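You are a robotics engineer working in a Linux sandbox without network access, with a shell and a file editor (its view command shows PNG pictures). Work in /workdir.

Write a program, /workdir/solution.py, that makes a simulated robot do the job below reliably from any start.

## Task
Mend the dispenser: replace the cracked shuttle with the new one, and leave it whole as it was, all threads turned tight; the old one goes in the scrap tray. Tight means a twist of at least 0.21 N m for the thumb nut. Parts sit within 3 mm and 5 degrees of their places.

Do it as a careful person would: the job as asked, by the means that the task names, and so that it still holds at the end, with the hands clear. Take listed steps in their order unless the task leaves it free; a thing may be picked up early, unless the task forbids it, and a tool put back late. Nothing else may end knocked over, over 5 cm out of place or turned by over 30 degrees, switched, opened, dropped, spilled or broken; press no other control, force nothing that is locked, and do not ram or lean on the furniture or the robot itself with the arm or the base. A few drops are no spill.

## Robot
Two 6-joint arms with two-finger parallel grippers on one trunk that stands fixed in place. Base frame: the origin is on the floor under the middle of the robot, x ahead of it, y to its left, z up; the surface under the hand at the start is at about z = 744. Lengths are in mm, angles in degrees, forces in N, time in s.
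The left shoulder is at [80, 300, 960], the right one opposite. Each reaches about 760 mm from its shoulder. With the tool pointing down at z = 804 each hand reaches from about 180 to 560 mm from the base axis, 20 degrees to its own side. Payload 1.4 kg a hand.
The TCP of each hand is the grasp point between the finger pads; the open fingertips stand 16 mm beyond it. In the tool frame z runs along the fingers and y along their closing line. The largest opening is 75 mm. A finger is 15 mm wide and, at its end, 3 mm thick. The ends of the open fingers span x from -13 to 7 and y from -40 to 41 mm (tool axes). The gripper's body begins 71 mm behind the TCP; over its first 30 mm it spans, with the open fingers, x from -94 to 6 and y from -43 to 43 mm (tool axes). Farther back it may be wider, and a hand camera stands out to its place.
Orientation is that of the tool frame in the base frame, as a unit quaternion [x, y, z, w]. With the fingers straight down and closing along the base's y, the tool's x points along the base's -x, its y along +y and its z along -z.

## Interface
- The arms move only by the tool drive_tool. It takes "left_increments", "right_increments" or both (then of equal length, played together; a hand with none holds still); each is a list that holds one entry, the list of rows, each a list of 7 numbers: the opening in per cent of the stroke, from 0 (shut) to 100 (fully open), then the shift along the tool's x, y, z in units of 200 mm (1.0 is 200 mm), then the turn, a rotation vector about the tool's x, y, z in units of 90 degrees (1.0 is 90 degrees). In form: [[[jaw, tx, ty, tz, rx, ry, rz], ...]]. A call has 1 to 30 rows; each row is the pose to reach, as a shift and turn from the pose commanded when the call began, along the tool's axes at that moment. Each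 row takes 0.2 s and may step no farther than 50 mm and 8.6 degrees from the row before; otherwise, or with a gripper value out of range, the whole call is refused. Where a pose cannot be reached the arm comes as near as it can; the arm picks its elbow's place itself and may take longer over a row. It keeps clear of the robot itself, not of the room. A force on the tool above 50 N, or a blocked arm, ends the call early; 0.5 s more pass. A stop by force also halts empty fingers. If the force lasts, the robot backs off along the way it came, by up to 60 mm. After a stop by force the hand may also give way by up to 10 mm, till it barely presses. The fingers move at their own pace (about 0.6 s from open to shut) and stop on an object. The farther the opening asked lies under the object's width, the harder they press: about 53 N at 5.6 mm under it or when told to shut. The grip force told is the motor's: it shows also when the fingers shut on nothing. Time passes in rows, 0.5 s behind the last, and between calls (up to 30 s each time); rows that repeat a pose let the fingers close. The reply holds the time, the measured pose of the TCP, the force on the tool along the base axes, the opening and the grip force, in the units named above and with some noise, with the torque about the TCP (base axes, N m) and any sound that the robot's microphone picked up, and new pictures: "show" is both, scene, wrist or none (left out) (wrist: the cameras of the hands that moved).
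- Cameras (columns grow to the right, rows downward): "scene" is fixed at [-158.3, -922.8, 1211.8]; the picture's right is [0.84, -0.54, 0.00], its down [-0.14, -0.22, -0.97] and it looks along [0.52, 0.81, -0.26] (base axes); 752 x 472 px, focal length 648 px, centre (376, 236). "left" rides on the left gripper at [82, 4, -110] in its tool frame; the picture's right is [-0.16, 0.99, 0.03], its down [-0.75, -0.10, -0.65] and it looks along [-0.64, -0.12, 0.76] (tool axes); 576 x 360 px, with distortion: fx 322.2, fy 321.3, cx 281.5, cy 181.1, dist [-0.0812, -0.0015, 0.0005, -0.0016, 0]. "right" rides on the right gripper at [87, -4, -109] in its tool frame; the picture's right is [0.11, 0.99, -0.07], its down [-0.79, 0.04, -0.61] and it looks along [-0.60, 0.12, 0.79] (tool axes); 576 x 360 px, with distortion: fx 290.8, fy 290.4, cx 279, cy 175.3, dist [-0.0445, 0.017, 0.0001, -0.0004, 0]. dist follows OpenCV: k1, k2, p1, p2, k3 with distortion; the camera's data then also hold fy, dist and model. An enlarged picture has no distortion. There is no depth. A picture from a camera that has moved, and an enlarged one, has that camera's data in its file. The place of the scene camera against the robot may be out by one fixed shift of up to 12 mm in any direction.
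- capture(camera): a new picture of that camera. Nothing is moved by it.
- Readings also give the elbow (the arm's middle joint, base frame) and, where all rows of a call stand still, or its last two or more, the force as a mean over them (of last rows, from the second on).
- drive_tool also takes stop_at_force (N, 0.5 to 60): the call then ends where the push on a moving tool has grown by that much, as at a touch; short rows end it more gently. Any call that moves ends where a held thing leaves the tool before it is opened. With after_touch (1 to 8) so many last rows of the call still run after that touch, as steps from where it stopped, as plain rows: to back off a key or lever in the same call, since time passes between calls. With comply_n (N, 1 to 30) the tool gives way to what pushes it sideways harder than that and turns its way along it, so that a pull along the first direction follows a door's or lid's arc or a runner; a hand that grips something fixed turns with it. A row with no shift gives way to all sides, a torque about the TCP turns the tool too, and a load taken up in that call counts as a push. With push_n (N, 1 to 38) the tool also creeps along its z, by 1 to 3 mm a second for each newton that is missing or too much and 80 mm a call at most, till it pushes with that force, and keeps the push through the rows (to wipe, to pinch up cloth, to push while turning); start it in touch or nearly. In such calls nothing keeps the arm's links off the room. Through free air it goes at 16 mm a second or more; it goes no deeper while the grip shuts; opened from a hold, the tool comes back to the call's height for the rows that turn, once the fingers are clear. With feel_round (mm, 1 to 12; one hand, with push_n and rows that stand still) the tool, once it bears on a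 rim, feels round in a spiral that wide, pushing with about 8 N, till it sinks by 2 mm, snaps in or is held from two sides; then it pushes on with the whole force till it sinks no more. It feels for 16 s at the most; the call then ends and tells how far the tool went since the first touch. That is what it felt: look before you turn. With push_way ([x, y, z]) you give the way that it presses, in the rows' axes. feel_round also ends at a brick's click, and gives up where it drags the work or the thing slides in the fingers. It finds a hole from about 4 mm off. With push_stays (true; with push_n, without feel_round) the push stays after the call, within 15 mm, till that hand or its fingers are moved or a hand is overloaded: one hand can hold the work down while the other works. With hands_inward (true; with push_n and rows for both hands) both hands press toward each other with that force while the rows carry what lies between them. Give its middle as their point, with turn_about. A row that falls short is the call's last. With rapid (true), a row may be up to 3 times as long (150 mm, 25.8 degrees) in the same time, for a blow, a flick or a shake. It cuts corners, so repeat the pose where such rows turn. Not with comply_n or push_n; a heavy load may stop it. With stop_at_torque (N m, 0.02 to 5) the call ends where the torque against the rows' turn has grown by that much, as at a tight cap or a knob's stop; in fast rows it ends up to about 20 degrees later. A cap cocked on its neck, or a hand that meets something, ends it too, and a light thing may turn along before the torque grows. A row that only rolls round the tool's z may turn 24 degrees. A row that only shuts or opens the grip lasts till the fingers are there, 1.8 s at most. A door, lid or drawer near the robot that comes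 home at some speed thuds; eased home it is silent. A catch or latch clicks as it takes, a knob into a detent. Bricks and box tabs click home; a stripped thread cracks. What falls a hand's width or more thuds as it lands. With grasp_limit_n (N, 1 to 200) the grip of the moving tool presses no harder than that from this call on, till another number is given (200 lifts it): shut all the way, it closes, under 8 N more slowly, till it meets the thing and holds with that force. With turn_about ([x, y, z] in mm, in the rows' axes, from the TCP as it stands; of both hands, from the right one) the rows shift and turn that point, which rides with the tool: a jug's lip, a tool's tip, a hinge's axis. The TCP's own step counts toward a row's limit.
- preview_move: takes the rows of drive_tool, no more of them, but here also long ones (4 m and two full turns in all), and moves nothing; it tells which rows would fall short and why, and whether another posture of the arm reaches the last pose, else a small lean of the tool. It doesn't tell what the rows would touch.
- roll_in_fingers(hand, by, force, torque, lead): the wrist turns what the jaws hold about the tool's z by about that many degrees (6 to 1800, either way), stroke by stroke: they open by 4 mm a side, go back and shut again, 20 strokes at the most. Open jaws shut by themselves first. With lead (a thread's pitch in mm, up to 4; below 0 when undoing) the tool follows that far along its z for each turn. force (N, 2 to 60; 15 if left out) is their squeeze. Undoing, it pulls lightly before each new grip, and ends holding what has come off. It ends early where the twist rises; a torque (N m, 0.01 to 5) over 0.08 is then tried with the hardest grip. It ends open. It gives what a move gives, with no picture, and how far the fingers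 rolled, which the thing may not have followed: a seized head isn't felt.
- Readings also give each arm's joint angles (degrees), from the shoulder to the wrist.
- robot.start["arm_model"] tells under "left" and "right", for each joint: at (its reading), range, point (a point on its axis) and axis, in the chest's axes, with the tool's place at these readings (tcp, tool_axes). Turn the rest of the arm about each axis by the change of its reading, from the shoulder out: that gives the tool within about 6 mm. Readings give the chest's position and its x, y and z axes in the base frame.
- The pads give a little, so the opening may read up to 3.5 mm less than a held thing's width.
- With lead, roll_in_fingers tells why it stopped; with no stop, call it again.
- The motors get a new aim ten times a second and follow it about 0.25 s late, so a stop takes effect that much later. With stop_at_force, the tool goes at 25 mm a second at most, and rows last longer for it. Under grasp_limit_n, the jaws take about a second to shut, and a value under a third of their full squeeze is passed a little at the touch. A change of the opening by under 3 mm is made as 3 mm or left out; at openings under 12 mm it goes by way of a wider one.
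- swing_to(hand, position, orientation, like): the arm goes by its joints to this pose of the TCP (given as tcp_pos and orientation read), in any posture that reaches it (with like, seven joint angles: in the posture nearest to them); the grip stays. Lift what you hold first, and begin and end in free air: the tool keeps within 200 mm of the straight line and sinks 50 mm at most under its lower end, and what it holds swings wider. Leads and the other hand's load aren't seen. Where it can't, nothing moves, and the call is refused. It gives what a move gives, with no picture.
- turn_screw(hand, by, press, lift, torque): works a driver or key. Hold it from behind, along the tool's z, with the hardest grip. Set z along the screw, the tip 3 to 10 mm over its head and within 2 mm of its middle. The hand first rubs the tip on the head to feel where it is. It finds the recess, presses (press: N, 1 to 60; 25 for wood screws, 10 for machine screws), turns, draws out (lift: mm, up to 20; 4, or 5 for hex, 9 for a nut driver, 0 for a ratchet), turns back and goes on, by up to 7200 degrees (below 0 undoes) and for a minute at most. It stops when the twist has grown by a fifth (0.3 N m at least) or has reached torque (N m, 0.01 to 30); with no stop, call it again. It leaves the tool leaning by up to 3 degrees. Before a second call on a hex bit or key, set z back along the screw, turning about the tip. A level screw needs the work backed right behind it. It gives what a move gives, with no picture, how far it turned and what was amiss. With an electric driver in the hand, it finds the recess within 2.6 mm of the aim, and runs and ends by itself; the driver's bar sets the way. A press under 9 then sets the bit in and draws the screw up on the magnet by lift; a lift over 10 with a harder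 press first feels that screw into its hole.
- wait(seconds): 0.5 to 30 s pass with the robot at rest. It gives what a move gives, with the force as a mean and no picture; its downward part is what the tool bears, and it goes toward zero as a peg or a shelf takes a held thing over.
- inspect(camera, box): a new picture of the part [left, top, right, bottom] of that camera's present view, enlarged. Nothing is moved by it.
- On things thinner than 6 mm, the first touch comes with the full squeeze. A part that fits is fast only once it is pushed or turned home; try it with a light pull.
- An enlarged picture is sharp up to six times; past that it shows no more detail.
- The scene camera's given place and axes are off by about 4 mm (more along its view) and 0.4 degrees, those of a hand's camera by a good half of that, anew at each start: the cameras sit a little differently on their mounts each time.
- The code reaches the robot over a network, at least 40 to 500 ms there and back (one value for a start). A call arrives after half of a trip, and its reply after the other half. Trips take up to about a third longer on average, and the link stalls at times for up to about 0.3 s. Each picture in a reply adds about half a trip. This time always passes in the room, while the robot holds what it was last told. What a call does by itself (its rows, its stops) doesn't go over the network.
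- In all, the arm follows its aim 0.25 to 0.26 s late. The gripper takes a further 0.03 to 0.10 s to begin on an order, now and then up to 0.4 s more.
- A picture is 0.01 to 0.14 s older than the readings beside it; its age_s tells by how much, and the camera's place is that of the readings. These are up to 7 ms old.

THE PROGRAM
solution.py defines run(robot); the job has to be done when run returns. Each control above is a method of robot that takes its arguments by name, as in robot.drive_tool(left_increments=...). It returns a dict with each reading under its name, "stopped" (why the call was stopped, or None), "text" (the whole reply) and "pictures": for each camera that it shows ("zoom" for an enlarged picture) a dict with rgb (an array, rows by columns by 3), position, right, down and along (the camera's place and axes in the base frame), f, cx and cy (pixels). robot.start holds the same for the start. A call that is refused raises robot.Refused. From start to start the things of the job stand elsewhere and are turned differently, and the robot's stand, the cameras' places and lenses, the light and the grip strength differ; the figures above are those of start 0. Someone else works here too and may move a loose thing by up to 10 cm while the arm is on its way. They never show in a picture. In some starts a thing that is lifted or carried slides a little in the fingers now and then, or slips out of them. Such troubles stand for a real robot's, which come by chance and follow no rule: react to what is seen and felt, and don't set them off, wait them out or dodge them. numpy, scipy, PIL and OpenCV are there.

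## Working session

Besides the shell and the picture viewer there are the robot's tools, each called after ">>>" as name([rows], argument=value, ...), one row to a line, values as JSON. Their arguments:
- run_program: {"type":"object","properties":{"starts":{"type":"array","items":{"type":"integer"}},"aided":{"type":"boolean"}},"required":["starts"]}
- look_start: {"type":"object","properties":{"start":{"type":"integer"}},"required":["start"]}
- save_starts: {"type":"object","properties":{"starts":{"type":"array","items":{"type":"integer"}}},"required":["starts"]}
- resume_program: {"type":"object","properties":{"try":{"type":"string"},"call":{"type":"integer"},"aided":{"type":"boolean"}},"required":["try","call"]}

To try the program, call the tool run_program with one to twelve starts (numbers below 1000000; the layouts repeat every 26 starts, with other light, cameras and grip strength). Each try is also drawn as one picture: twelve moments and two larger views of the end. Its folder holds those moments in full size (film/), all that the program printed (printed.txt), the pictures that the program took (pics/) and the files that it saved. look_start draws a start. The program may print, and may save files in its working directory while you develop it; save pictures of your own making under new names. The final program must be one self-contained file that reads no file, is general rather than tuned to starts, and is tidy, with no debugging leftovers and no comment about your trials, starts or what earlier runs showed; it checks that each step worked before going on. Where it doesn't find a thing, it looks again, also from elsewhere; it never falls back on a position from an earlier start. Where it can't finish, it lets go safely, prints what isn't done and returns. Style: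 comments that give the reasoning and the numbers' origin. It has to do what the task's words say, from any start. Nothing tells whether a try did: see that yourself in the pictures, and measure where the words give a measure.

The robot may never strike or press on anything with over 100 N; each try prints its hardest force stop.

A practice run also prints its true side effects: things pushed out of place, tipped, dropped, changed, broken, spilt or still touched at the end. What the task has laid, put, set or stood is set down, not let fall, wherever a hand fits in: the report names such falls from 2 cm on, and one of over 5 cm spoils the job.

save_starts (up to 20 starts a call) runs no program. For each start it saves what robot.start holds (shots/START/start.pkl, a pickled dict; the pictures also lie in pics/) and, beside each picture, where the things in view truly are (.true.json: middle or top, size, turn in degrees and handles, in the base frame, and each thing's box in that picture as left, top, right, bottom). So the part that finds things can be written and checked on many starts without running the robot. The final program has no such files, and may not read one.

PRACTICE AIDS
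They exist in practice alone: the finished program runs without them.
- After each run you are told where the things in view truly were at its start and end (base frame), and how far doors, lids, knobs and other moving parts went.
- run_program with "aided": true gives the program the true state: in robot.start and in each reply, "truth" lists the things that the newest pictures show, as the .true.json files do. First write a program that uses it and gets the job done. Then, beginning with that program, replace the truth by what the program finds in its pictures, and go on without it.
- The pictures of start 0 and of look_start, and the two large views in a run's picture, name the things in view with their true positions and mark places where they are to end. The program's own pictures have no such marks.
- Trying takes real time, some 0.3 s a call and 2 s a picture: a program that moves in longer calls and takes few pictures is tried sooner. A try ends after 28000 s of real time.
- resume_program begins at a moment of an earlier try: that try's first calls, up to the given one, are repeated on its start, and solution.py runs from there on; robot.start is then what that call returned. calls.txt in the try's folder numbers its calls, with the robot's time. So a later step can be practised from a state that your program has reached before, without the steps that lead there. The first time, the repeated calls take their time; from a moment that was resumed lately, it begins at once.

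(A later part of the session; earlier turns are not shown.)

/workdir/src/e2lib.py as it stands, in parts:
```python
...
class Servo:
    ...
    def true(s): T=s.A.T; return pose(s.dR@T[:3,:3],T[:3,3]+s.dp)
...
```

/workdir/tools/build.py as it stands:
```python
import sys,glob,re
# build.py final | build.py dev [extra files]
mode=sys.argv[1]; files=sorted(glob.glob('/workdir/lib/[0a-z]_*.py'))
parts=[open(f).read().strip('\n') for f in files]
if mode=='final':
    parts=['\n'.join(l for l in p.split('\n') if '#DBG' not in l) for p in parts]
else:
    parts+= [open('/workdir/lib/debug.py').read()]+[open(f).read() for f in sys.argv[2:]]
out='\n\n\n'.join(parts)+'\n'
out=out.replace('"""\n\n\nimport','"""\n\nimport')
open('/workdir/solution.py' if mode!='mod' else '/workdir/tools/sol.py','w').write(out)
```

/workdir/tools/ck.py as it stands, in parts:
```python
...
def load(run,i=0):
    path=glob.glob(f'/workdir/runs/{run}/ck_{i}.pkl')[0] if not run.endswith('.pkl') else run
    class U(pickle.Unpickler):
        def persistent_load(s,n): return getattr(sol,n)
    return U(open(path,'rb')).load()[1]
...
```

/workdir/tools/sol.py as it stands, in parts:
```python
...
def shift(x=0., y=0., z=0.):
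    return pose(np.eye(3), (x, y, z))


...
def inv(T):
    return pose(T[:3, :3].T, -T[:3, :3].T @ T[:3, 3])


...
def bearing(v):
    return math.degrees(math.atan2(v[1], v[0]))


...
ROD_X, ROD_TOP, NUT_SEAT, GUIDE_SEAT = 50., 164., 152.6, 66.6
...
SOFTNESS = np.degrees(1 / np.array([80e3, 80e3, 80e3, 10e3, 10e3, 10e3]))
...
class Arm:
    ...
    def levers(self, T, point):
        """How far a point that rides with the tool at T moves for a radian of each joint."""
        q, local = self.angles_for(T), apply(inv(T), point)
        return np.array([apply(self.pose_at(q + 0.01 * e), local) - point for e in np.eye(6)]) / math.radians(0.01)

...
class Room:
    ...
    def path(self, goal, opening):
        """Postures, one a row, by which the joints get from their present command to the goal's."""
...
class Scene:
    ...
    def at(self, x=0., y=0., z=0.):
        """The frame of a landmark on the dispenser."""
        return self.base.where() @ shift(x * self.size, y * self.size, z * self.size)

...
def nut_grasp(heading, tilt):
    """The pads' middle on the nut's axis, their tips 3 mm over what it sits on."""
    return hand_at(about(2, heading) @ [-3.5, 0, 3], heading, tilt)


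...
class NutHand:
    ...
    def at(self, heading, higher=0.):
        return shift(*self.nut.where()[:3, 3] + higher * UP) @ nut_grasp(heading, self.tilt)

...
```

```bash
cd /workdir && cat lib/j_job.py; cat src/dev.py; cat lib/debug.py
```

```text
# ---------------------------------------------------------------------------
# The shuttles
# ---------------------------------------------------------------------------

# A shuttle's depth is how far its nose is inside the channel. Its stop is behind the guide plate from 60 on.
HOME, PAST, OUT = NOSE - MOUTH, 69., -14.
# The stop needs the plate 11 mm up; at 19 the top plate would come off the rods.
LIFT = 15.7


class Exchange:
    """Two hands at the dispenser: the holder raises the hopper by an end of its guide plate, along the rods,
    while the puller slides a shuttle through under it by the knob."""

    def __init__(self, scene):
        self.scene, self.weight, options = scene, 1.5, []
        for shove in self.shoves():
            with scene.base.supposed(scene.base.where() @ shift(y=shove)):
                for self.holder, self.end, self.tilt in itertools.product(scene.arms, (-1, 1), (66, 61, 56)):
                    options += [(self.course(grasp)[0], self.holder, self.end, self.tilt, grasp, shove)
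                                for grasp in self.knob_grasps()]
            merit, self.holder, self.end, self.tilt, self.grasp, self.shove = max(options, key=lambda option: option[0])
            if merit > 0.5:
                break
        log('EXCHANGE', merit, self.holder.side, self.end, self.tilt, self.shove)  #DBG
        if merit < 0.1:
            raise Trouble("the two hands can't both get at the dispenser as it stands")

    def shoves(self):
        """How far the dispenser may be pushed back by its shuttle: over free table, and not 4 cm out of its place."""
        scene = self.scene
        room = scene.room(scene.arms[0], scene.base, *[t for t in scene.things if t.carrier], alone=True)
        yield 0
        for shove in (12, 24, 36) * (scene.old.carrier is scene.base):
            T = scene.base.where() @ shift(y=shove)
            dots = apply(T, scene.base.body.dots)
            if norm((T - scene.place)[:3, 3]) > 40 or np.minimum(room.gaps(dots), on_map(scene.back_room, dots)).min() < 8:
                return
            yield shove

    @property
    def puller(self):
        return self.scene.other(self.holder)

    def knob_grasps(self):
        """Any steeper, and the fingers' heels meet the top plate; any flatter, and the camera meets the table."""
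        return [hand_at((0, -52 * self.scene.size, 8), 90, tilt) for tilt in (42, 45, 48)]

    def plate_grasp(self):
        size = self.scene.size
        return hand_at((34 * size * self.end, 0, GUIDE_SEAT * size + 1), 90 + 90 * self.end, self.tilt)

    def station(self, depth, pitch, height=0., aside=0.):
        """A shuttle's pose on its way. With its knob raised (pitch), the hand clears the robot's stand.

        The deeper it is, the less it may slant, or its back would stand higher under the plate than its stop.
        """
        scene, pitch = self.scene, min(pitch, np.interp(depth, (12, 50, PAST), (20, 11, 0)))
        nose = scene.at(0, MOUTH + depth - NOSE_HEIGHT * math.sin(math.radians(pitch)), CHANNEL_FLOOR)
        return nose @ shift(aside, 0, height) @ pose(about(0, -pitch)) @ shift(y=-NOSE * scene.size)

    def depth(self, shuttle):
        nose = apply(inv(self.scene.base.where()) @ shuttle.where(), self.scene.size * np.array([0, NOSE, NOSE_HEIGHT]))
        return nose[1] / self.scene.size - MOUTH

    def course(self, grasp):
        """The merit of the puller's whole way with this grasp, and the pitch to do it with."""
        scene = self.scene
        holding = scene.room(self.holder, scene.base, *[t for t in scene.things if t.carrier], alone=True)
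        grips = [scene.at(x * self.end, 0, z) @ self.plate_grasp() for x, z in ((0, LIFT), (0, 0), (45, 20))]
        hold = holding.merit(grips, scene.hopper.width + 14)
        if hold <= 0:
            return hold, 0
        with scene.hopper.supposed(scene.at(z=0)):
            room = scene.room(self.puller, scene.old, scene.new, alone=True)
        home = room.merit([self.station(HOME, 0) @ grasp], SHUTTLE_WIDTH * scene.size)
        with scene.hopper.supposed(scene.at(z=LIFT)):
            room = scene.room(self.puller, scene.old, scene.new, alone=True)
        room.other = self.holder.balls(self.holder.angles_for(grips[0]), scene.hopper.width)

        def merit(pitch):
            poses = [self.station(depth, pitch) @ grasp for depth in (OUT, 12, 30, 50, 60, PAST)]
            return min(room.merit(poses, SHUTTLE_WIDTH * scene.size), 1) - pitch / 100

        way, best = max((merit(pitch), pitch) for pitch in range(0, 21, 4))
        return min(hold, home, way), best

    def merit(self, arm, grasp):
        from_the_front = grasp[1, 2] > 0.5 and grasp[1, 3] < -40
        return self.course(grasp)[0] if arm is self.puller and from_the_front else 0.

    def hold_up(self):
        """Raise the hopper by finding its weight. Pulled up by position alone it would stick, then jump."""
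        scene, arm = self.scene, self.holder
        goal, point = scene.at(z=LIFT) @ inv(scene.hopper.local), scene.at(z=GUIDE_SEAT + LIFT)[:3, 3]
        softness = np.radians(SOFTNESS) @ arm.levers(goal, point)[:, 2] ** 2
        for _ in range(10):
            arm.glide(goal, 5, self.weight * UP, point, 0.8)
            scene.feel_load(scene.hopper)
            miss = scene.at(z=LIFT)[2, 3] - scene.hopper.where()[2, 3]
            log('LIFT', self.weight, miss, softness)  #DBG
            if abs(miss) < 0.7:
                return
            self.weight = min(self.weight + 0.75 * miss / softness, 9)
        if abs(miss) > 2:
            raise Trouble("the hopper doesn't rise as it should")

    def lift(self):
        scene = self.scene
        way_out = scene.base.where()[:3, :3] @ [45 * self.end, 0, 20]
        scene.take(self.holder, scene.hopper, self.plate_grasp(), 14, way_out)
        # The rods keep the plate in place, so here it is the hand that the grip has squared up.
        scene.look(self.holder)
        scene.hopper.put(scene.base.where(), self.holder)
        self.hold_up()
        scene.look(self.holder)  # under load the hand lies lower than it is read
        self.hold_up()

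    def check_gap(self, views):
        """The puller's camera looks straight into the gap. The plate may have sagged in the holder's fingers."""
        scene = self.scene
        if scene.refine(views, scene.hopper, (0.3, 0.05, 1.2, 0.05, 4, 0.05), apply(self.holder.where(), PADS)):
            miss = scene.at(z=LIFT)[2, 3] - scene.hopper.where()[2, 3]
            log('GAP', miss, lean(scene.hopper.where()))  #DBG
            if abs(miss) > 1 or lean(scene.hopper.where()) > 2.5:
                self.hold_up()

    def take_knob(self, shuttle):
        scene = self.scene
        scene.stand_by(self.holder)
        scene.take(self.puller, shuttle, self.grasp, 18, scene.base.where()[:3, :3] @ [0, -25, 25])
        # The channel keeps the shuttle level and square, so here it is the hand that the grip has moved.
        place = self.station(self.depth(shuttle), 0)
        scene.look(self.puller)
        shuttle.put(place, self.puller)

    def make_room(self):
        """Push the dispenser back by the held knob, so that the puller won't meet the robot's stand."""
        scene, arm = self.scene, self.puller
        start, way, force, gone = arm.where(), scene.base.where()[:3, 1], 3., 0.
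        while gone < self.shove - 3 and force < 12:
            force += arm.glide(shift(*(gone + 5) * way) @ start, 5, force * way - 2 * UP, tremor=0.5) @ way > 3
            gone = (arm.where() - start)[:3, 3] @ way
            log('SHOVE', force, gone)  #DBG
        arm.play(arm.line(arm.angles(), 10))
        scene.base.put(shift(*gone * way) @ scene.base.where())
        scene.look(arm)
        scene.old.put(self.station(HOME, 0), arm)

    def slide(self, shuttle, depths, height):
        """Slide the held shuttle on in stages, each too short to drag the dispenser if it is blocked."""
        pitch = self.course(inv(shuttle.local))[1]
        for depth in depths:
            way = self.scene.base.where()[:3, 1] * np.sign(depth - self.depth(shuttle))
            for push in (0, 1.2, 2.5):
                lag = self.puller.glide(self.station(depth, pitch, height) @ inv(shuttle.local), 6, push * way, tremor=0.7) @ way
                self.scene.feel_load(shuttle)
                log('SLIDE', depth, push, lag)  #DBG
                if lag < 5:
                    break
            else:
                raise Trouble(f"the {shuttle.name} sticks {HOME - self.depth(shuttle):.0f} mm from home")

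    def draw_out(self):
        scene, old = self.scene, self.scene.old
        self.take_knob(old)
        if self.shove:
            self.make_room()
        if self.depth(old) > PAST:
            self.slide(old, [PAST], 0.5)
        self.lift()
        self.check_gap(scene.look(self.puller))
        self.slide(old, [depth for depth in (50, 30, 8, OUT) if depth < self.depth(old)], 1)
        scene.lower_hopper()
        self.puller.way_out = 5 * UP
        scene.see_load(scene.look(self.puller), old)
        if self.depth(old) > 0:
            raise Trouble("the cracked shuttle is still in the channel")

    def enter(self):
        """Bring the new shuttle's nose into the channel, which is only 2 mm wider. A miss merely bends the wrist."""
        scene, arm, new = self.scene, self.puller, self.scene.new
        pitch = self.course(inv(new.local))[1]
        for aside, height in ((0, 2), (-0.8, 2.5), (0.8, 2.5), (0, 3.5), (-1.6, 2), (1.6, 2), (0, 0.8)):
            arm.settle(self.station(-7, pitch, height, aside) @ inv(new.local))
            views = scene.look(arm, scene.at(0, MOUTH, GUIDE_SEAT + 6)[:3, 3], 100)
            self.check_gap(views)
            if not scene.see_load(views, new):
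                raise Trouble("the new shuttle isn't seen in the fingers")
            arm.settle(self.station(-4, pitch, height, aside) @ inv(new.local), 0.9)
            log('NOSE', (inv(self.station(0, pitch)) @ new.where() @ [0, NOSE * scene.size, 0, 1])[:3] - [0, NOSE * scene.size, 0])  #DBG
            arm.glide(self.station(10, pitch, height, aside) @ inv(new.local), 2.5, tremor=0.8)
            log('ENTER', aside, height, self.depth(new))  #DBG
            if self.depth(new) > 5.5:
                return
        raise Trouble("the new shuttle doesn't go into the channel")

    def slide_in(self):
        scene, arm, new = self.scene, self.puller, self.scene.new
        if new.carrier is scene.base:
            self.take_knob(new)
        else:
            scene.bring(new, [(1.5, grasp) for grasp in self.knob_grasps()], self.merit)
            scene.go(arm, self.station(OUT - 12, self.course(inv(new.local))[1], 6) @ inv(new.local))
            scene.see_load(scene.look(arm), new)
            arm.way_out = 5 * UP
        if self.depth(new) < PAST - 5:
            self.lift()
            if self.depth(new) < 5:
                self.enter()
            self.slide(new, [depth for depth in (30, 50, PAST) if depth > self.depth(new)], 1.5)
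            scene.refine(scene.look(arm), new, IN_CHANNEL)
            self.slide(new, [PAST] * bool(self.depth(new) < PAST - 4), 1)
            scene.lower_hopper()
        # The channel's end wall is the shuttle's place.
        self.slide(new, [HOME - 4], 0.5)
        arm.glide(self.station(HOME, 0) @ inv(new.local), 4, 2 * scene.base.where()[:3, 1], tremor=0.6)
        scene.leave_in_channel(new)
        scene.see(arm, new)
        log('HOME', self.depth(new) - HOME)  #DBG
        if new.carrier is not scene.base or self.depth(new) < HOME - 2:
            raise Trouble("the new shuttle isn't home")


# ---------------------------------------------------------------------------
# The job
# ---------------------------------------------------------------------------

class Job(Handling):
    """Each step goes on from wherever the things are, so it can be tried again after trouble."""

    def lower_hopper(self):
        arm = self.hopper.carrier
        if arm.holds(self.hopper.width):
            arm.glide(self.base.where() @ inv(self.hopper.local), 6, 0.5 * UP, tremor=0.7)
        self.hopper.put(self.base.where(), self.base)
        arm.release(self.hopper.width + 14)
        self.stand_by(arm)

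    def leave_in_channel(self, shuttle):
        arm, depth = shuttle.carrier, (inv(self.base.where()) @ shuttle.where())[1, 3]
        shuttle.put(self.at(z=CHANNEL_FLOOR) @ shift(y=min(depth, 0)), self.base)
        arm.release(shuttle.width + 18)
        arm.way_out = self.base.where()[:3, :3] @ [0, -25, 25]
        arm.leave()

    def in_channel(self, shuttle):
        x, y, z = apply(inv(self.at(0, MOUTH, CHANNEL_FLOOR)) @ shuttle.where(), [0, NOSE * self.size, 0])
        return abs(x) < 8 and abs(z) < 10 and 0 < y < 110

    def take_off(self, nut, rod):
        hand = NutHand(self, nut, rod)
        if nut.carrier is self.base:
            hand.unscrew()
        elif nut.carrier is None:
            hand.fetch()
        if nut.carrier is not self.top:
            hand.park()

    def tray_spot(self, arm, grasp):
        """The best place in the tray for the cracked shuttle in this grasp, with its merit."""
        room, best = self.room(arm, self.old, alone=True), (0., None)
        # Held by the knob, it is let down nose first, so that the slanting fingers stay clear of the rim.
        lie = shift(y=NOSE * self.size) @ pose(about(0, -6 * (grasp[1, 3] < -40))) @ shift(y=-(NOSE + 3) * self.size)
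        for end, turn, x, y in itertools.product((0, 180), (0, -12, 12, -24, 24), (0, -12, 12), (0, -6, 6)):
            spot = self.tray.where() @ upright((x, y, TRAY_FLOOR), end + turn) @ lie
            at_rim = apply(spot, self.old.body.dots) * [1, 1, 0] + (self.tray.where()[2, 3] + TRAY_RIM - 2) * UP
            merit = min((room.gaps(at_rim).min() - 4) / 12, 1.5)
            if merit > best[0]:
                best = max(best, (min(merit, room.merit([spot @ grasp, shift(*HOVER) @ spot @ grasp], self.old.width + 12)), spot),
                           key=lambda option: option[0])
        return best[0] - 0.15, best[1]

    def scrap(self):
        old = self.old
        if old.carrier is self.base:
            Exchange(self).draw_out()
        if not old.known():
            self.seek(old)
        if not self.in_tray():
            if not self.tray.known():
                self.seek(self.tray)
            arm = self.bring(old, shuttle_grasps(self.size), lambda a, grasp: self.tray_spot(a, grasp)[0])
            self.stand_by(self.other(arm))
            self.go(arm, shift(*HOVER) @ self.tray_spot(arm, inv(old.local))[1] @ inv(old.local))
            views = [self.picture(arm)]
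            self.see_load(views, old)
            if not self.refine(views, self.tray, (6, 6, 3, 0.7, 0.7, 2)):
                self.tray.lose()
                raise Trouble("the scrap tray isn't where it was")
            spot = self.tray_spot(arm, inv(old.local))[1]
            if spot is None:
                raise Trouble("the hand can't get into the scrap tray")
            self.set_down(old, spot, 12)
            self.face(arm, self.tray.where()[:3, 3], 0, 0, 300)
            views = [self.picture(arm)]
            self.note(self.tray, views)
            if not self.refine(views, old, (8, 8, 4, 6, 2, 5), old.where()[:3, 3]) and not self.note(old, views):
                old.lose()
            if not self.in_tray():
                raise Trouble("the cracked shuttle isn't seen lying flat in the scrap tray")

    def in_tray(self):
        if not (self.old.known() and self.tray.known()) or self.old.carrier or lean(self.old.where()) > 6:
            return False
        corners = apply(inv(self.tray.where()) @ self.old.where(), self.old.body.starts)
        return (np.abs(corners[:, :2]) < self.tray.body.starts[:, :2].max(0) + 2).all()

    def put_on(self, nut, rod):
        hand = NutHand(self, nut, rod)
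        if nut.carrier is self.base:
            hand.approach(hand.middle)
        else:
            if nut.carrier is not hand.arm:
                hand.fetch()
            hand.set_on_rod()
        hand.run_down()
        hand.let_go()

    def level(self, hands):
        """Bring both nuts to bear with the top plate level.

        The plate is a seesaw on the hopper. Tipped, it loads the lower nut three times as much as the other, so
        that one stops at once while the other turns on and on. Level, it stops both after a short turn.
        """
        last = math.inf
        for hand in 12 * hands:
            turned = hand.wring(SNUG, 150, 5)
            if max(last, turned) < 25:
                return
            if turned < 4:
                hand.slacken(30)
            last = turned
        raise Trouble("the thumb nuts don't come to bear")

    def tighten(self):
        """By turns. From snug to tight is about 25 degrees, and a stop comes late: hence short, slow strokes."""
        hands = [NutHand(self, nut, rod) for nut, rod in zip(self.nuts, (-ROD_X, ROD_X))][::-1]
        self.level(hands)
        # Poor pads slip before TIGHT is reached. The nuts must then at least withstand what is asked.
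        for twist in [TIGHT] * 6 + [ASKED]:
            if max(hand.wring(twist, 27, 2) for hand in hands) < math.inf:
                return
        raise Trouble("the thumb nuts don't get tight")

    def back_off(self):
        """After trouble: note what has been lost, let go of what is fast in the dispenser, and come out."""
        for arm in sorted(self.arms, key=lambda a: a is self.hopper.carrier):
            load = next((t for t in self.things if t.carrier is arm), None)
            if load is self.hopper:
                self.lower_hopper()
            elif load in (self.old, self.new) and self.in_channel(load):
                if self.hopper.carrier is not self.base:
                    self.lower_hopper()
                self.leave_in_channel(load)
            elif load is None or not arm.holds(load.width):
                if load is not None:
                    load.lose()
                if arm.opening == 0:
                    arm.release(min(max(arm.width(), 25) + 15, STROKE))
            if not any(nut.carrier is arm for nut in self.nuts):
                arm.leave()

    def give_up(self):
        """Lay down what is still in a hand, and fold the arms."""
        for thing in self.things:
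            with contextlib.suppress(Trouble):
                if thing.carrier in self.arms:
                    room = self.room(thing.carrier, thing)
                    for _, spot in self.free_spots(thing):
                        if self.ease(room, spot @ inv(thing.local)) > 0.5:
                            self.go(thing.carrier, shift(*HOVER) @ spot @ inv(thing.local))
                            self.set_down(thing, spot, 26)
                            break
        self.fold()

    def fold(self):
        for arm in self.arms:
            with contextlib.suppress(Trouble):
                self.stand_by(arm)

    def steps(self):
        rods = list(zip(("first", "second"), self.nuts, (-ROD_X, ROD_X)))
        return ([("finding the things", self.survey)]
                + [(f"taking off the {name} nut", functools.partial(self.take_off, *rod)) for name, *rod in rods]
                + [("scrapping the cracked shuttle", self.scrap),
                   ("fitting the new shuttle", lambda: Exchange(self).slide_in())]
                + [(f"putting back the {name} nut", functools.partial(self.put_on, *rod)) for name, *rod in rods]
                + [("tightening the nuts", self.tighten)])

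    def attempt(self, name, step):
        for _ in range(5):
            try:
                step()
                return True
            except Trouble as trouble:
                print(f"Trouble in {name}: {trouble}.")
                log('TROUBLE', name, trouble)  #DBG
            for _ in range(3):
                with contextlib.suppress(Trouble):
                    self.back_off()
                    break
        return False


def run(robot):
    job = Job(robot)
    steps = job.steps()
    while steps and job.attempt(*steps[0]):
        steps.pop(0)
    if steps:
        job.give_up()
        print("Not done: " + "; ".join(name for name, _ in steps) + ".")
    else:
        job.fold()
        print("Done: the new shuttle is in, both nuts are tight, and the cracked shuttle lies in the scrap tray.")
import os
CFG = dict(only=None, ck=None)
def run(robot):
    try:
        job = restore(robot, CFG['ck']) if CFG['ck'] else Job(robot)
        steps = list(enumerate(job.steps())); first = getattr(job, 'done', 0)
        for i, (name, step) in steps[first:]:
            if CFG['only'] is not None and i not in CFG['only']: continue
            log('STEP', i, name)
            if not job.attempt(name, step):
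                job.give_up(); print('Not done', name); return
            job.done = i + 1; checkpoint(job, str(i)); job.kept = None
        job.fold(); print('Done; size', round(job.size, 3), 'real', round(time.time() - _T0))
    except Exception:
        log(traceback.format_exc()); print('crash', traceback.format_exc()[-400:])
    finally: dump()
import pickle, time, io, traceback
np.set_printoptions(precision=2, suppress=True, linewidth=220)
_F = [None]; _N = [0]; _T0 = time.time()
def log(*a):
    if _F[0] is None: _F[0] = open('log.txt', 'w')
    print('   ', *[round(float(x), 2) if isinstance(x, (float, np.floating)) else x for x in a], file=_F[0]); _F[0].flush()
_REC = []
def record(control, arguments, reply):
    _N[0] += 1
    _REC.append((control, arguments, {k: v for k, v in reply.items() if k != 'pictures'}))
    if control in ('capture', 'inspect'):
        log(f"\b\b\b\b#{_N[0]} {control[:3]} {arguments['camera']}".replace('\b', '')); return
    side = 'right' if 'right_increments' in arguments or arguments.get('hand') == 'right' else 'left'
    a = ' '.join(f"{k}={v}" if 'incr' not in k else f"{len(v[0])}r" for k, v in arguments.items() if k not in ('position', 'orientation', 'hand'))
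    extra = ' | '.join(l for l in reply['text'].split('\n') if not l.startswith(('left_', 'right_', 'chest', 'head', 'time')) and 'joints allow' not in l)
    g = lambda k: str(reply.get(side + '_' + k, '')).replace(' ', '')
    log(f"#{_N[0]} {control[:5]} {side[0].upper()} {a} t{reply['time_s']} p{g('tcp_pos')} F{g('mean force') or g('ft_force')} M{g('ft_torque')} w{g('gripper_width')} g{g('grip_force')} {extra}")
_VIEWS = {}
def keep_view(view): _VIEWS[_N[0]] = view
def dump():
    pickle.dump(_REC, open('rec.pkl', 'wb'))
    pickle.dump({n: {a: (cv2.imencode('.png', b)[1] if a in ('rgb', 'clear') else b) for a, b in v.__dict__.items() if a not in ('tone', 'edges')} for n, v in _VIEWS.items()}, open('views.pkl', 'wb'))
def overlay(name, view, bodies, others=(), zoom=2):
    im = cv2.resize(view.rgb, None, fx=zoom, fy=zoom, interpolation=cv2.INTER_CUBIC)
    if bodies:
        for u, v in outline(view, bodies, others, 2.)[1]:
            x, y = int((u + .5) * zoom), int((v + .5) * zoom); im[y, x - 1:x + 1] = (0, 255, 0)
    cv2.imwrite(f'o{_N[0]:04d}_{name}.jpg', im[::-1, ::-1, ::-1], [cv2.IMWRITE_JPEG_QUALITY, 88])
def truth_pose(th):
    d = {t['name']: t for t in th if 'centre' in t}; b = d['dispenser base']
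    k = (sum(b['size']) + d['top plate']['size'][0]) / (134 + 163 + 164 + 126)
    c = d['top plate']['centre']
    return upright([c[0], c[1], b['foot_top_z'][0]], b['yaw']), k
def truly(link, *names):
    if 'truth' in link.start:
        r = link.call('capture', camera='scene')
        log('TRUTH', [(t['name'], t['centre'], t['yaw'], t['tilt']) for t in r['truth'] if t['name'] in names and 'centre' in t])

def checkpoint(job, name):
    link = job.link; robot, start, state = link.robot, link.start, link.state
    link.robot = None; link.state = {k: v for k, v in state.items() if k != 'pictures'}
    class P(pickle.Pickler):
        def persistent_id(s, o): return o.__name__ if isinstance(o, type) and globals().get(o.__name__) is o and o.__module__ == Link.__module__ else None
    with open(f'ck_{name}.pkl', 'wb') as f: P(f).dump((_N[0], job))
    link.robot, link.state = robot, state; log('CHECKPOINT', name, 'call', _N[0], 'real', time.time() - _T0)
def restore(robot, path):
    class U(pickle.Unpickler):
        def persistent_load(s, n): return globals()[n]
    _N[0], job = U(open(path, 'rb')).load(); job.link.robot = robot
    if 'left_tcp_pos' in robot.start: job.link.state = robot.start
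    return job
```

```bash
cd /workdir && cat tools/ck.py tools/held.py tools/ed.py tools/st.sh tools/tr.sh tools/show.py; cat tools/track.py; ls runs | tail -15; cp -r lib /tmp/lib_c6
```

```text
import sys,pickle,glob; sys.path.insert(0,'/workdir/tools')
import sol
from sol import *
sol.log=lambda *a: print('   ', *[round(float(x), 2) if isinstance(x, (float, np.floating)) else x for x in a]) if VERB[0] else None
VERB=[True]
def load(run,i=0):
    path=glob.glob(f'/workdir/runs/{run}/ck_{i}.pkl')[0] if not run.endswith('.pkl') else run
    class U(pickle.Unpickler):
        def persistent_load(s,n): return getattr(sol,n)
    return U(open(path,'rb')).load()[1]
def tile(ims,cols,out,scale=1.):
    ims=[cv2.resize(i,None,fx=scale,fy=scale,interpolation=cv2.INTER_AREA) for i in ims]
    while len(ims)%cols: ims.append(0*ims[0])
    cv2.imwrite(out,np.vstack([np.hstack(ims[i:i+cols]) for i in range(0,len(ims),cols)])[...,::-1])
def drawn(view,bodies,others=(),zoom=1):
    im=cv2.resize(view.rgb,None,fx=zoom,fy=zoom,interpolation=cv2.INTER_CUBIC)
    for u,v in outline(view,bodies,others,3.)[1]:
        x,y=int((u+.5)*zoom),int((v+.5)*zoom); im[y,x]=(0,255,0)
    return im[::-1,::-1].copy()

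def views_of(run):
    out={}
    for n,d in pickle.load(open(glob.glob(f'/workdir/runs/{run}/views.pkl')[0] if not run.endswith('.pkl') else run,'rb')).items():
        v=View.__new__(View); v.__dict__.update(d); v.rgb=cv2.imdecode(d['rgb'],-1); v.clear=cv2.imdecode(d['clear'],-1)
        v.tone=16*np.sqrt(cv2.GaussianBlur(v.rgb.astype(np.float32),(0,0),0.6)+10); out[n]=v
    return out
import sys,re,copy; sys.path.insert(0,'/workdir/tools')
from ck import *
sol.overlay=lambda *a:None; VERB[0]=False
def cases():
    for run in sorted(glob.glob('/workdir/runs/02[02]_*')):
        if not glob.glob(run+'/ck_3.pkl'): continue
        ns=[];n=None;tilt=45
        for l in open(run+'/log.txt'):
            m=re.match(r'\s*#(\d+) ins (\w+)',l)
            if m: n=(int(m[1]),m[2],tilt)
            if 'PLAN' in l: tilt=float(l.split()[4])
            if 'NOSE' in l: ns.append(n)
        if not ns: continue
        j=load(run+'/ck_3.pkl'); V=views_of(run+'/views.pkl'); rec=pickle.load(open(run+'/rec.pkl','rb'))
        for n,side,tilt in ns[:3]:
            th={t['name']:t for t in rec[n-2][2].get('truth',[]) if 'centre' in t}
            yield run[-12:],n,j.size,j.arms[side=='right'].mount,tilt,[V[n-1],V[n]],th,j.base.where()
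if __name__=='__main__':
    out=[]
    for c in cases():
        for v in c[5]: del v.tone
        out.append(c)
    pickle.dump(out,open('/tmp/held.pkl','wb')); print(len(out))
def sub(f,a,b,n=1):
    f='/workdir/lib/'+f; s=open(f).read(); assert s.count(a)==n,(f,a,s.count(a)); open(f,'w').write(s.replace(a,b))
def between(f,a,b,new):
    f='/workdir/lib/'+f; s=open(f).read(); assert s.count(a)==1,(f,a,s.count(a)); i=s.index(a); j=s.index(b,i+1) if b else len(s); open(f,'w').write(s[:i]+new+s[j:])
#!/bin/bash
# st.sh run step [extra-exclude] [width]
awk -v a="STEP $2 " -v b="CHECKPOINT $2 " 'index($0,a){p=1} index($0,b){p=0} p' runs/$1/log.txt | grep -vE "path|cap |ins |glide miss|${3:-zzz}" | sed -E 's/(left|right) joints allow[^|]*//; s/rapid=True//; s/M\[[^]]*\]//; s/drive //; s/ +/ /g; s/\[ /[/g' | cut -c1-${4:-130}
#!/bin/bash
# tr.sh run lines-before lines-after [nth]
grep -vE "path|cap |ins " runs/$1/log.txt | sed -E 's/(left|right) joints allow[^|]*//; s/rapid=True//; s/M\[[^]]*\]//; s/drive //; s/ +/ /g; s/\[ /[/g' | grep -m${4:-1} -B$2 -A$3 TROUBLE | tail -$(($2+$3+1)) | cut -c1-140
import sys; sys.path.insert(0,'/workdir/tools')
import pickle,cv2,numpy as np
run=sys.argv[1]; V=pickle.load(open(f'/workdir/runs/{run}/views.pkl','rb')); ims=[]
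for n in map(int,sys.argv[4:]):
    im=cv2.resize(cv2.imdecode(V[n]['rgb'],-1),(576,360))[::-1,::-1,::-1].copy(); cv2.putText(im,str(n),(5,20),0,.7,(0,255,0),2); ims.append(im)
cols,scale=int(sys.argv[2]),float(sys.argv[3])
while len(ims)%cols: ims.append(0*ims[0])
cv2.imwrite('/tmp/v.png',cv2.resize(np.vstack([np.hstack(ims[i:i+cols]) for i in range(0,len(ims),cols)]),None,fx=scale,fy=scale,interpolation=cv2.INTER_AREA))
import pickle,sys,numpy as np
run,name=sys.argv[1:3]; lo,hi=(map(int,sys.argv[3:5]) if len(sys.argv)>3 else (0,9999))
rec=pickle.load(open(f'/workdir/runs/{run}/rec.pkl','rb')); last=None
for i,(c,a,r) in enumerate(rec):
    if not lo<=i+1<=hi or c not in('capture','inspect'): continue
    th=[(*map(int,t['centre']),int(t['yaw']),t['tilt']) for t in r.get('truth',[]) if t['name'] in name.split(',') and 'centre' in t]
    if th and th!=last: print(i+1,*th); last=th
020_start116
020_start117
021_start108
022_start108
022_start110
022_start111
022_start112
022_start116
022_start118
022_start119
022_start120
022_start121
022_start122
022_start123
022_start124
```

```bash
cd /workdir && cat tools/wr.py; python3 tools/wr.py runs/022_*
```

```text
import pickle,sys,re,numpy as np
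for run in sys.argv[1:]:
    rec=pickle.load(open(f'{run}/rec.pkl','rb')); out=[]; on=False; ref={}
    for l in open(f'{run}/log.txt'):
        on|='STEP 7' in l
        if not on: continue
        m=re.match(r'\s*#(\d+) (\w+)',l); w=l.split()
        if m and m[2]=='cap':
            th=[t for t in rec[int(m[1])-1][2].get('truth',[]) if 'centre' in t]; b=[t for t in th if t['name']=='top plate']
            if b:
                a=np.radians(b[0]['yaw']); s=''
                for t in th:
                    if t['name']=='thumb nut':
                        k='AB'[int((np.array(t['centre'])-b[0]['centre'])[:2]@[np.cos(a),np.sin(a)]<0)]; y=t['yaw']-b[0]['yaw']
                        d=(ref.get(k,y)-y+60)%360-60; ref[k]=y
                        if abs(d)>1: s+=f'{k}{d:.0f}'
                if s: out.append(f'({s})')
        if w[0]=='WRING': out.append(('' if w[1]=='True' else '~')+f'{float(w[2]):.0f}'+{'0.1':'','0.33':'*'}.get(w[3],'a'))
    if out: print(run[-3:],*out)
108 ~150 (A150) 130 (B130) 23 (A23) 2 (B2) ~25* (A26) 7* (B7) 13* (A12) 1*
110 ~124 (A125) ~149 (B149) ~124 (A124) ~149 (B149) 3 (A4) -30 (A-29) 40 (B40) 4 (A3) -30 (A-26) 10 (B10) ~25* (A25) 11* (B10) 23* (A23) 1*
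112 ~149 (A150) ~149 (B149) 63 (A62) 39 (B39) 1 -30 (A-29) 35 (B36) 5 (A5) 2 (B2) 17* (A17) 12*
119 ~149 (A148) ~149 (B149) 128 (A128) 90 (B90) 2 (A2) -30 (A-28) 19 (B19) 20* (A20) 14*
124 ~124 (A125) ~140 (B139) ~125 (A124) ~140 (B140) 20 (A20) 19 (B19) 16* (A15) 15*
```

```bash
cd /workdir && cat > /tmp/t.py <<'E'
import glob,json,numpy as np
for d in sorted(glob.glob('shots/*'),key=lambda s:int(s.split('/')[1])):
    th={}
    for f in glob.glob(d+'/pics/*.true.json'):
        j=json.load(open(f)); j=j if isinstance(j,list) else j.get('things',j)
        for t in j:
            if 'size' in t: th[t['name']]=t
    t=[v for k,v in th.items() if 'tray' in k][0]; b=th['dispenser base']
    k=(sum(b['size'])+th['top plate']['size'][0])/(134+163+164+126)
    print(d[6:],t['size'],np.round(np.array(t['size'])/[110,170,30]/k,2),round(k,2),end=' | ')
E
python3 /tmp/t.py
```

```text
0 [117.0, 172.0, 30.0] [1.03 0.98 0.97] 1.04 | 1 [102.0, 181.0, 29.0] [0.98 1.12 1.02] 0.95 | 2 [102.0, 164.0, 30.0] [1.   1.04 1.08] 0.93 | 3 [109.0, 161.0, 30.0] [0.99 0.95 1.  ] 1.0 | 4 [119.0, 166.0, 28.0] [1.04 0.94 0.9 ] 1.04 | 5 [107.0, 179.0, 31.0] [1.05 1.13 1.11] 0.93 | 6 [117.0, 177.0, 29.0] [1.11 1.08 1.01] 0.96 | 7 [107.0, 178.0, 28.0] [0.92 0.99 0.89] 1.05 | 8 [103.0, 174.0, 29.0] [0.89 0.98 0.92] 1.05 | 9 [117.0, 178.0, 28.0] [1.08 1.07 0.95] 0.98 | 10 [115.0, 178.0, 31.0] [1.05 1.05 1.03] 1.0 | 11 [114.0, 165.0, 30.0] [0.99 0.92 0.95] 1.05 | 12 [109.0, 162.0, 32.0] [1.05 1.01 1.13] 0.94 | 13 [116.0, 182.0, 28.0] [1.04 1.06 0.92] 1.01 | 14 [115.0, 157.0, 29.0] [1.02 0.91 0.95] 1.02 | 15 [110.0, 163.0, 30.0] [1.05 1.01 1.05] 0.95 | 16 [109.0, 184.0, 30.0] [0.98 1.08 0.99] 1.01 | 17 [113.0, 163.0, 30.0] [0.96 0.9  0.93] 1.07 | 18 [108.0, 161.0, 32.0] [1.05 1.02 1.14] 0.93 | 19 [112.0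, 172.0, 29.0] [1.06 1.05 1.  ] 0.96 | 20 [102.0, 174.0, 30.0] [0.95 1.05 1.02] 0.98 | 21 [114.0, 158.0, 29.0] [1.   0.9  0.93] 1.04 | 22 [119.0, 159.0, 32.0] [1.11 0.96 1.09] 0.98 | 23 [105.0, 170.0, 29.0] [1.02 1.07 1.03] 0.94 | 24 [108.0, 163.0, 31.0] [1.01 0.98 1.06] 0.98 | 25 [103.0, 173.0, 29.0] [0.94 1.02 0.97] 0.99 | 26 [117.0, 172.0, 30.0] [1.03 0.98 0.97] 1.04 | 35 [117.0, 178.0, 28.0] [1.08 1.07 0.95] 0.98 | 38 [109.0, 162.0, 32.0] [1.05 1.01 1.13] 0.94 | 40 [115.0, 157.0, 29.0] [1.02 0.91 0.95] 1.02 | 52 [117.0, 172.0, 30.0] [1.03 0.98 0.97] 1.04 | 61 [117.0, 178.0, 28.0] [1.08 1.07 0.95] 0.98 | 64 [109.0, 162.0, 32.0] [1.05 1.01 1.13] 0.94 | 66 [115.0, 157.0, 29.0] [1.02 0.91 0.95] 1.02 | 
```

```bash
cd /workdir && cat tools/drift.py; python3 tools/drift.py runs/022_start110 runs/022_start119 runs/022_start118 runs/022_start112 runs/022_start124 2>&1 | cut -c1-600
```

```text
import pickle,sys,re,numpy as np
for run in sys.argv[1:]:
    rec=pickle.load(open(f'/workdir/runs/{run}/rec.pkl','rb')); last=None; out=[]
    ck={int(l.split()[3]):l.split()[1] for l in open(f'/workdir/runs/{run}/log.txt') if 'CHECKPOINT' in l}
    for n,r in enumerate(rec,1):
        for t in r[2].get('truth',[]):
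            if t['name']=='dispenser base' and 'centre' in t:
                v=np.r_[t['centre'][:2],t['yaw']]
                if last is None: first=last=v
                if np.abs(v-last).max()>1.5: out.append(f"#{n}:{','.join(str(int(x)) for x in v-first)}"); last=v
        if n in ck: out.append('|'+ck[n])
    print(run,*out)
Traceback (most recent call last):
  File "/workdir/tools/drift.py", line 3, in <module>
    rec=pickle.load(open(f'/workdir/runs/{run}/rec.pkl','rb')); last=None; out=[]
                    ~~~~^^^^^^^^^^^^^^^^^^^^^^^^^^^^^^^^^^^^^
FileNotFoundError: [Errno 2] No such file or directory: '/workdir/runs/runs/022_start110/rec.pkl'
```

```bash
cd /workdir && python3 tools/drift.py 022_start110 022_start119 022_start118 022_start112 022_start124 022_start120 2>&1 | cut -c1-600
```

```text
022_start110 |0 #57:-4,1,2 #60:-6,2,2 #64:-10,4,4 |1 #95:-12,4,3 #102:-16,5,0 #106:-20,5,-2 #109:-24,7,-4 |2 |3 |4 |5 |6 |7
022_start119 |0 #54:-2,1,1 #60:-4,3,1 #67:-7,5,1 #70:-10,7,1 |1 #98:-12,6,1 #104:-15,7,-1 #105:-15,5,0 #108:-18,6,-2 #111:-21,7,-4 #112:-20,4,-3 |2 |3 |4 |5 #278:-22,5,-3 |6 |7
022_start118 |0 #45:-2,0,1 #50:-4,1,2 #58:-11,0,3 #59:-8,1,2 #62:-12,1,2 #63:-10,1,2 |1 #96:-16,1,1 #97:-14,1,1 #100:-19,1,1 |2 |3 #216:-19,-2,1 #217:-18,-4,1 #218:-16,-8,0 #223:-16,-10,0 #364:-17,-12,0 #450:-17,-14,1
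022_start112 |0 |1 |2 |3 |4 |5 |6 |7
022_start124 |0 #50:-2,1,1 #59:-4,1,2 |1 #86:-6,1,2 #98:-8,0,1 |2 |3 #206:-8,-2,1 |4 |5 #302:-8,0,2 |6 |7
022_start120 |0 |1 #90:-2,0,0 |2 |3
```

```bash
cd /workdir && tools/st.sh 022_start110 1 | sed -n 1,60p
```

```text
 STEP 1 taking off the first nut
 NUTHAND left 25 -98.63 61.37
 #36 R 9r t70.6 p[252.6,-390.7,1020.9] F[2.9,-0.7,2.0] w74.9 g0.0 
 #37 L 15r t74.5 p[513.1,140.3,933.0] F[-9.2,3.7,-4.0] w41.0 g0.0 
 look left 0.94 res [0.58 1.42 -0.53 0.07 -0.24 0.18] moved [1.97 0.18]
 refine thumb nut 0.95 [-0.13 0.04 0.21 0.17 -0.4 0. ]
 RISE 0.21
 #39 L 1r t76.1 p[514.8,139.3,931.1] F[0.3,0.2,1.3] w41.0 g0.1 
 #40 L 8r t78.6 p[513.3,137.7,904.7] F[-0.3,-0.5,1.3] w41.0 g0.1 
 #41 L 7r t81.0 p[513.5,137.1,903.7] F[1.7,-0.5,4.9] w22.4 g54.1 
 twist -0.11
 #42 L 1r t82.1 p[513.6,136.8,904.2] F[-7.4,2.1,0.1] w22.4 g53.8 
 look left 0.92 res [0.98 1.03 -0.61 0.18 -0.07 0.11] moved [1.73 0.11]
 refine thumb nut 0.96 [-0.08 0.04 -0.2 -0.03 -0.25 0. ]
 RISE 0.03
 #44 L 16r t87.2 p[521.2,134.1,904.6] F[-9.8,6.3,-0.2] w22.7 g53.8 
 twist -0.12
 #45 L 20r t92.5 p[521.2,135.2,904.5] F[0.4,0.5,0.2] w22.4 g54.1 
 twist -0.06
 #46 L 20r t97.9 p[521.8,135.3,905.2] F[-7.4,4.4,-2.6] w22.7 g53.9 
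 twist -0.11
 #47 L 20r t103.7 p[521.7,135.1,906.1] F[7.0,-2.5,0.2] w22.4 g54.1 
 twist 0.04
 look left 0.87 res [1.26 0.68 -0.96 -0.01 0.14 -0.34] moved [1.01 0.34]
 refine thumb nut 0.97 [0.06 0.02 0.2 -0.26 -0.2 0. ]
 RISE 2.01
 #49 L 20r t109.5 p[521.1,134.0,906.3] F[-6.7,5.2,-2.4] w22.7 g53.8 
 twist -0.12
 #50 L 20r t114.8 p[521.0,134.0,906.8] F[-7.4,3.5,-2.2] w22.4 g53.7 
 twist -0.15
 #51 L 20r t120.1 p[521.0,136.3,908.7] F[2.5,-0.8,-1.2] w22.7 g53.3 
 twist -0.13
 #52 L 20r t125.3 p[521.4,136.0,907.8] F[2.2,0.1,-0.8] w22.4 g53.6 
 twist -0.1
 look left 0.89 res [1.41 -0.46 -0.75 -0.07 -0.01 -0.32] moved [1.38 0.32]
 refine thumb nut 0.97 [0.1 0.04 -0.1 -0.24 -0.12 -0. ]
 RISE 3.69
 #54 L 20r t131.1 p[520.0,133.7,908.6] F[-4.2,2.4,-1.4] w22.4 g54.5 
 twist -0.11
 #55 L 20r t136.4 p[520.6,134.8,908.8] F[-6.4,4.2,-1.6] w22.4 g53.7 
 twist -0.13
 #56 L 10r t139.6 p[511.6,141.0,906.2] F[-0.89,0.06,-0.31] w23.0 g53.7 
 twist 0.03
 #57 L 2r t140.9 p[508.2,142.6,906.8] F[-4.6,0.8,-5.8] w23.0 g53.9 
 PULL 4.57 0.75
 #58 L 16r t145.3 p[517.3,136.1,908.8] F[-4.0,2.3,-2.4] w22.4 g53.4 
 twist -0.09
 #59 L 11r t148.8 p[511.3,140.5,907.8] F[-4.23,0.96,-0.56] w22.4 g53.9 
 twist 0.07
 #60 L 2r t150.1 p[509.3,141.1,908.6] F[-8.0,2.0,-6.7] w22.4 g53.8 
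 PULL 5.02 0.88
 #61 L 16r t154.5 p[515.3,136.4,908.8] F[-10.4,6.3,-3.1] w22.7 g53.3 
 twist -0.17
 look left 0.87 res [0.3 0.3 -0.17 -0.24 0.24 0. ] moved [6.53 1.69]
 refine thumb nut 0.93 [0.08 0.06 -0.07 -0.41 -0.08 0. ]
 RISE 5.4
 #63 L 11r t158.6 p[506.2,141.6,907.4] F[-3.49,0.72,-0.69] w23.0 g54.2 
 twist 0.02
 #64 L 2r t159.8 p[502.0,143.0,908.2] F[-5.0,0.5,-5.1] w22.7 g54.5 
 PULL 5.4 0.94
```

```bash
cd /workdir && for r in runs/022_*; do echo -n "${r: -3}: "; grep PULL $r/log.txt | awk '{printf "%s/%s ", $2,$3}'; echo; done; python3 tools/build.py mod >/dev/null; cat > /tmp/t.py <<'E'
import sys; sys.path.insert(0,'/workdir/tools')
from ck import *
for r in ('110','112','119'):
    j=load('022_start'+r,0); arm=j.arms[0]; p=j.at(-50,0,NUT_SEAT)[:3,3]
    for dh in (-60,-30,0,40):
        T=shift(*p)@nut_grasp(bearing(p-arm.linkage.root)+dh,25)
        L=arm.levers(T,T[:3,3]); C=L.T@(np.radians(SOFTNESS)[:,None]*L)
        print(r,dh,'C z col',C[:,2],'K z col',np.linalg.inv(C)[:,2])
E
python3 /tmp/t.py
```

```text
108: 4.51/1.1 4.95/0.6 5.43/0.6 5.87/0.7 6.32/0.8 6.76/8.89 4.48/0.8 4.92/0.4 5.35/0.8 5.79/0.8 6.24/0.8 6.68/8.69 
110: 4.57/0.75 5.02/0.88 5.4/0.94 5.84/9.83 4.51/0.83 4.69/1.73 5.03/0.63 5.38/6.45 
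111: 4.64/1.1 5.05/1.09 5.47/1.21 5.89/12.25 4.48/1.12 4.84/1.03 5.2/1.05 5.64/0.99 6.0/11.99 
112: 4.65/0.63 5.16/1.02 5.6/1.07 6.05/0.81 6.49/8.49 4.45/0.65 4.9/0.96 5.41/0.84 5.85/0.64 6.29/0.61 6.74/9.44 
116: 4.7/1.03 4.9/0.79 5.34/10.32 4.62/0.73 5.06/0.96 5.51/10.89 
118: 4.62/0.78 4.99/0.8 5.44/10.23 4.5/0.79 4.64/0.84 5.09/9.92 
119: 4.42/0.53 4.75/0.62 5.19/0.79 5.64/0.77 6.08/9.32 4.61/0.59 4.94/0.54 5.39/0.58 5.83/0.46 6.28/10.41 
120: 4.72/0.73 4.95/9.83 4.77/0.8 5.17/0.93 5.58/8.22 
121: 4.61/0.65 5.05/0.85 5.69/1.1 6.13/1.05 6.58/0.86 7.02/8.74 4.64/0.74 5.09/0.38 5.62/0.64 6.06/0.55 6.51/0.58 6.95/9.03 
122: 4.56/1.79 4.92/0.41 5.22/0.4 5.58/0.65 5.94/4.86 6.3/1.71 5.77/6.98 4.56/0.7 5.01/0.6 5.31/0.6 5.75/0.6 6.2/9.64 
123: 4.68/0.65 5.1/11.28 4.77/11.07 
124: 4.46/0.69 4.85/0.75 5.24/10.85 4.65/11.4 
110 -60 C z col [ 1.75 -0.93  3.76] K z col [-0.08  0.05  0.32]
110 -30 C z col [ 2.47 -0.99  4.05] K z col [-0.12  0.06  0.33]
110 0 C z col [ 2.75 -0.93  4.19] K z col [-0.14  0.05  0.34]
110 40 C z col [ 2.4  -0.59  3.96] K z col [-0.12  0.02  0.33]
112 -60 C z col [ 1.81 -0.6   2.65] K z col [-0.12  0.06  0.48]
112 -30 C z col [ 2.51 -0.54  2.95] K z col [-0.18  0.06  0.51]
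112 0 C z col [ 2.77 -0.45  3.09] K z col [-0.21  0.03  0.52]
112 40 C z col [ 2.38 -0.21  2.86] K z col [-0.18 -0.01  0.5 ]
119 -60 C z col [ 1.64 -1.04  2.52] K z col [-0.11  0.1   0.51]
119 -30 C z col [ 2.33 -1.16  2.83] K z col [-0.18  0.11  0.54]
119 0 C z col [ 2.61 -1.15  2.97] K z col [-0.21  0.09  0.56]
119 40 C z col [ 2.29 -0.82  2.73] K z col [-0.19  0.04  0.53]
```

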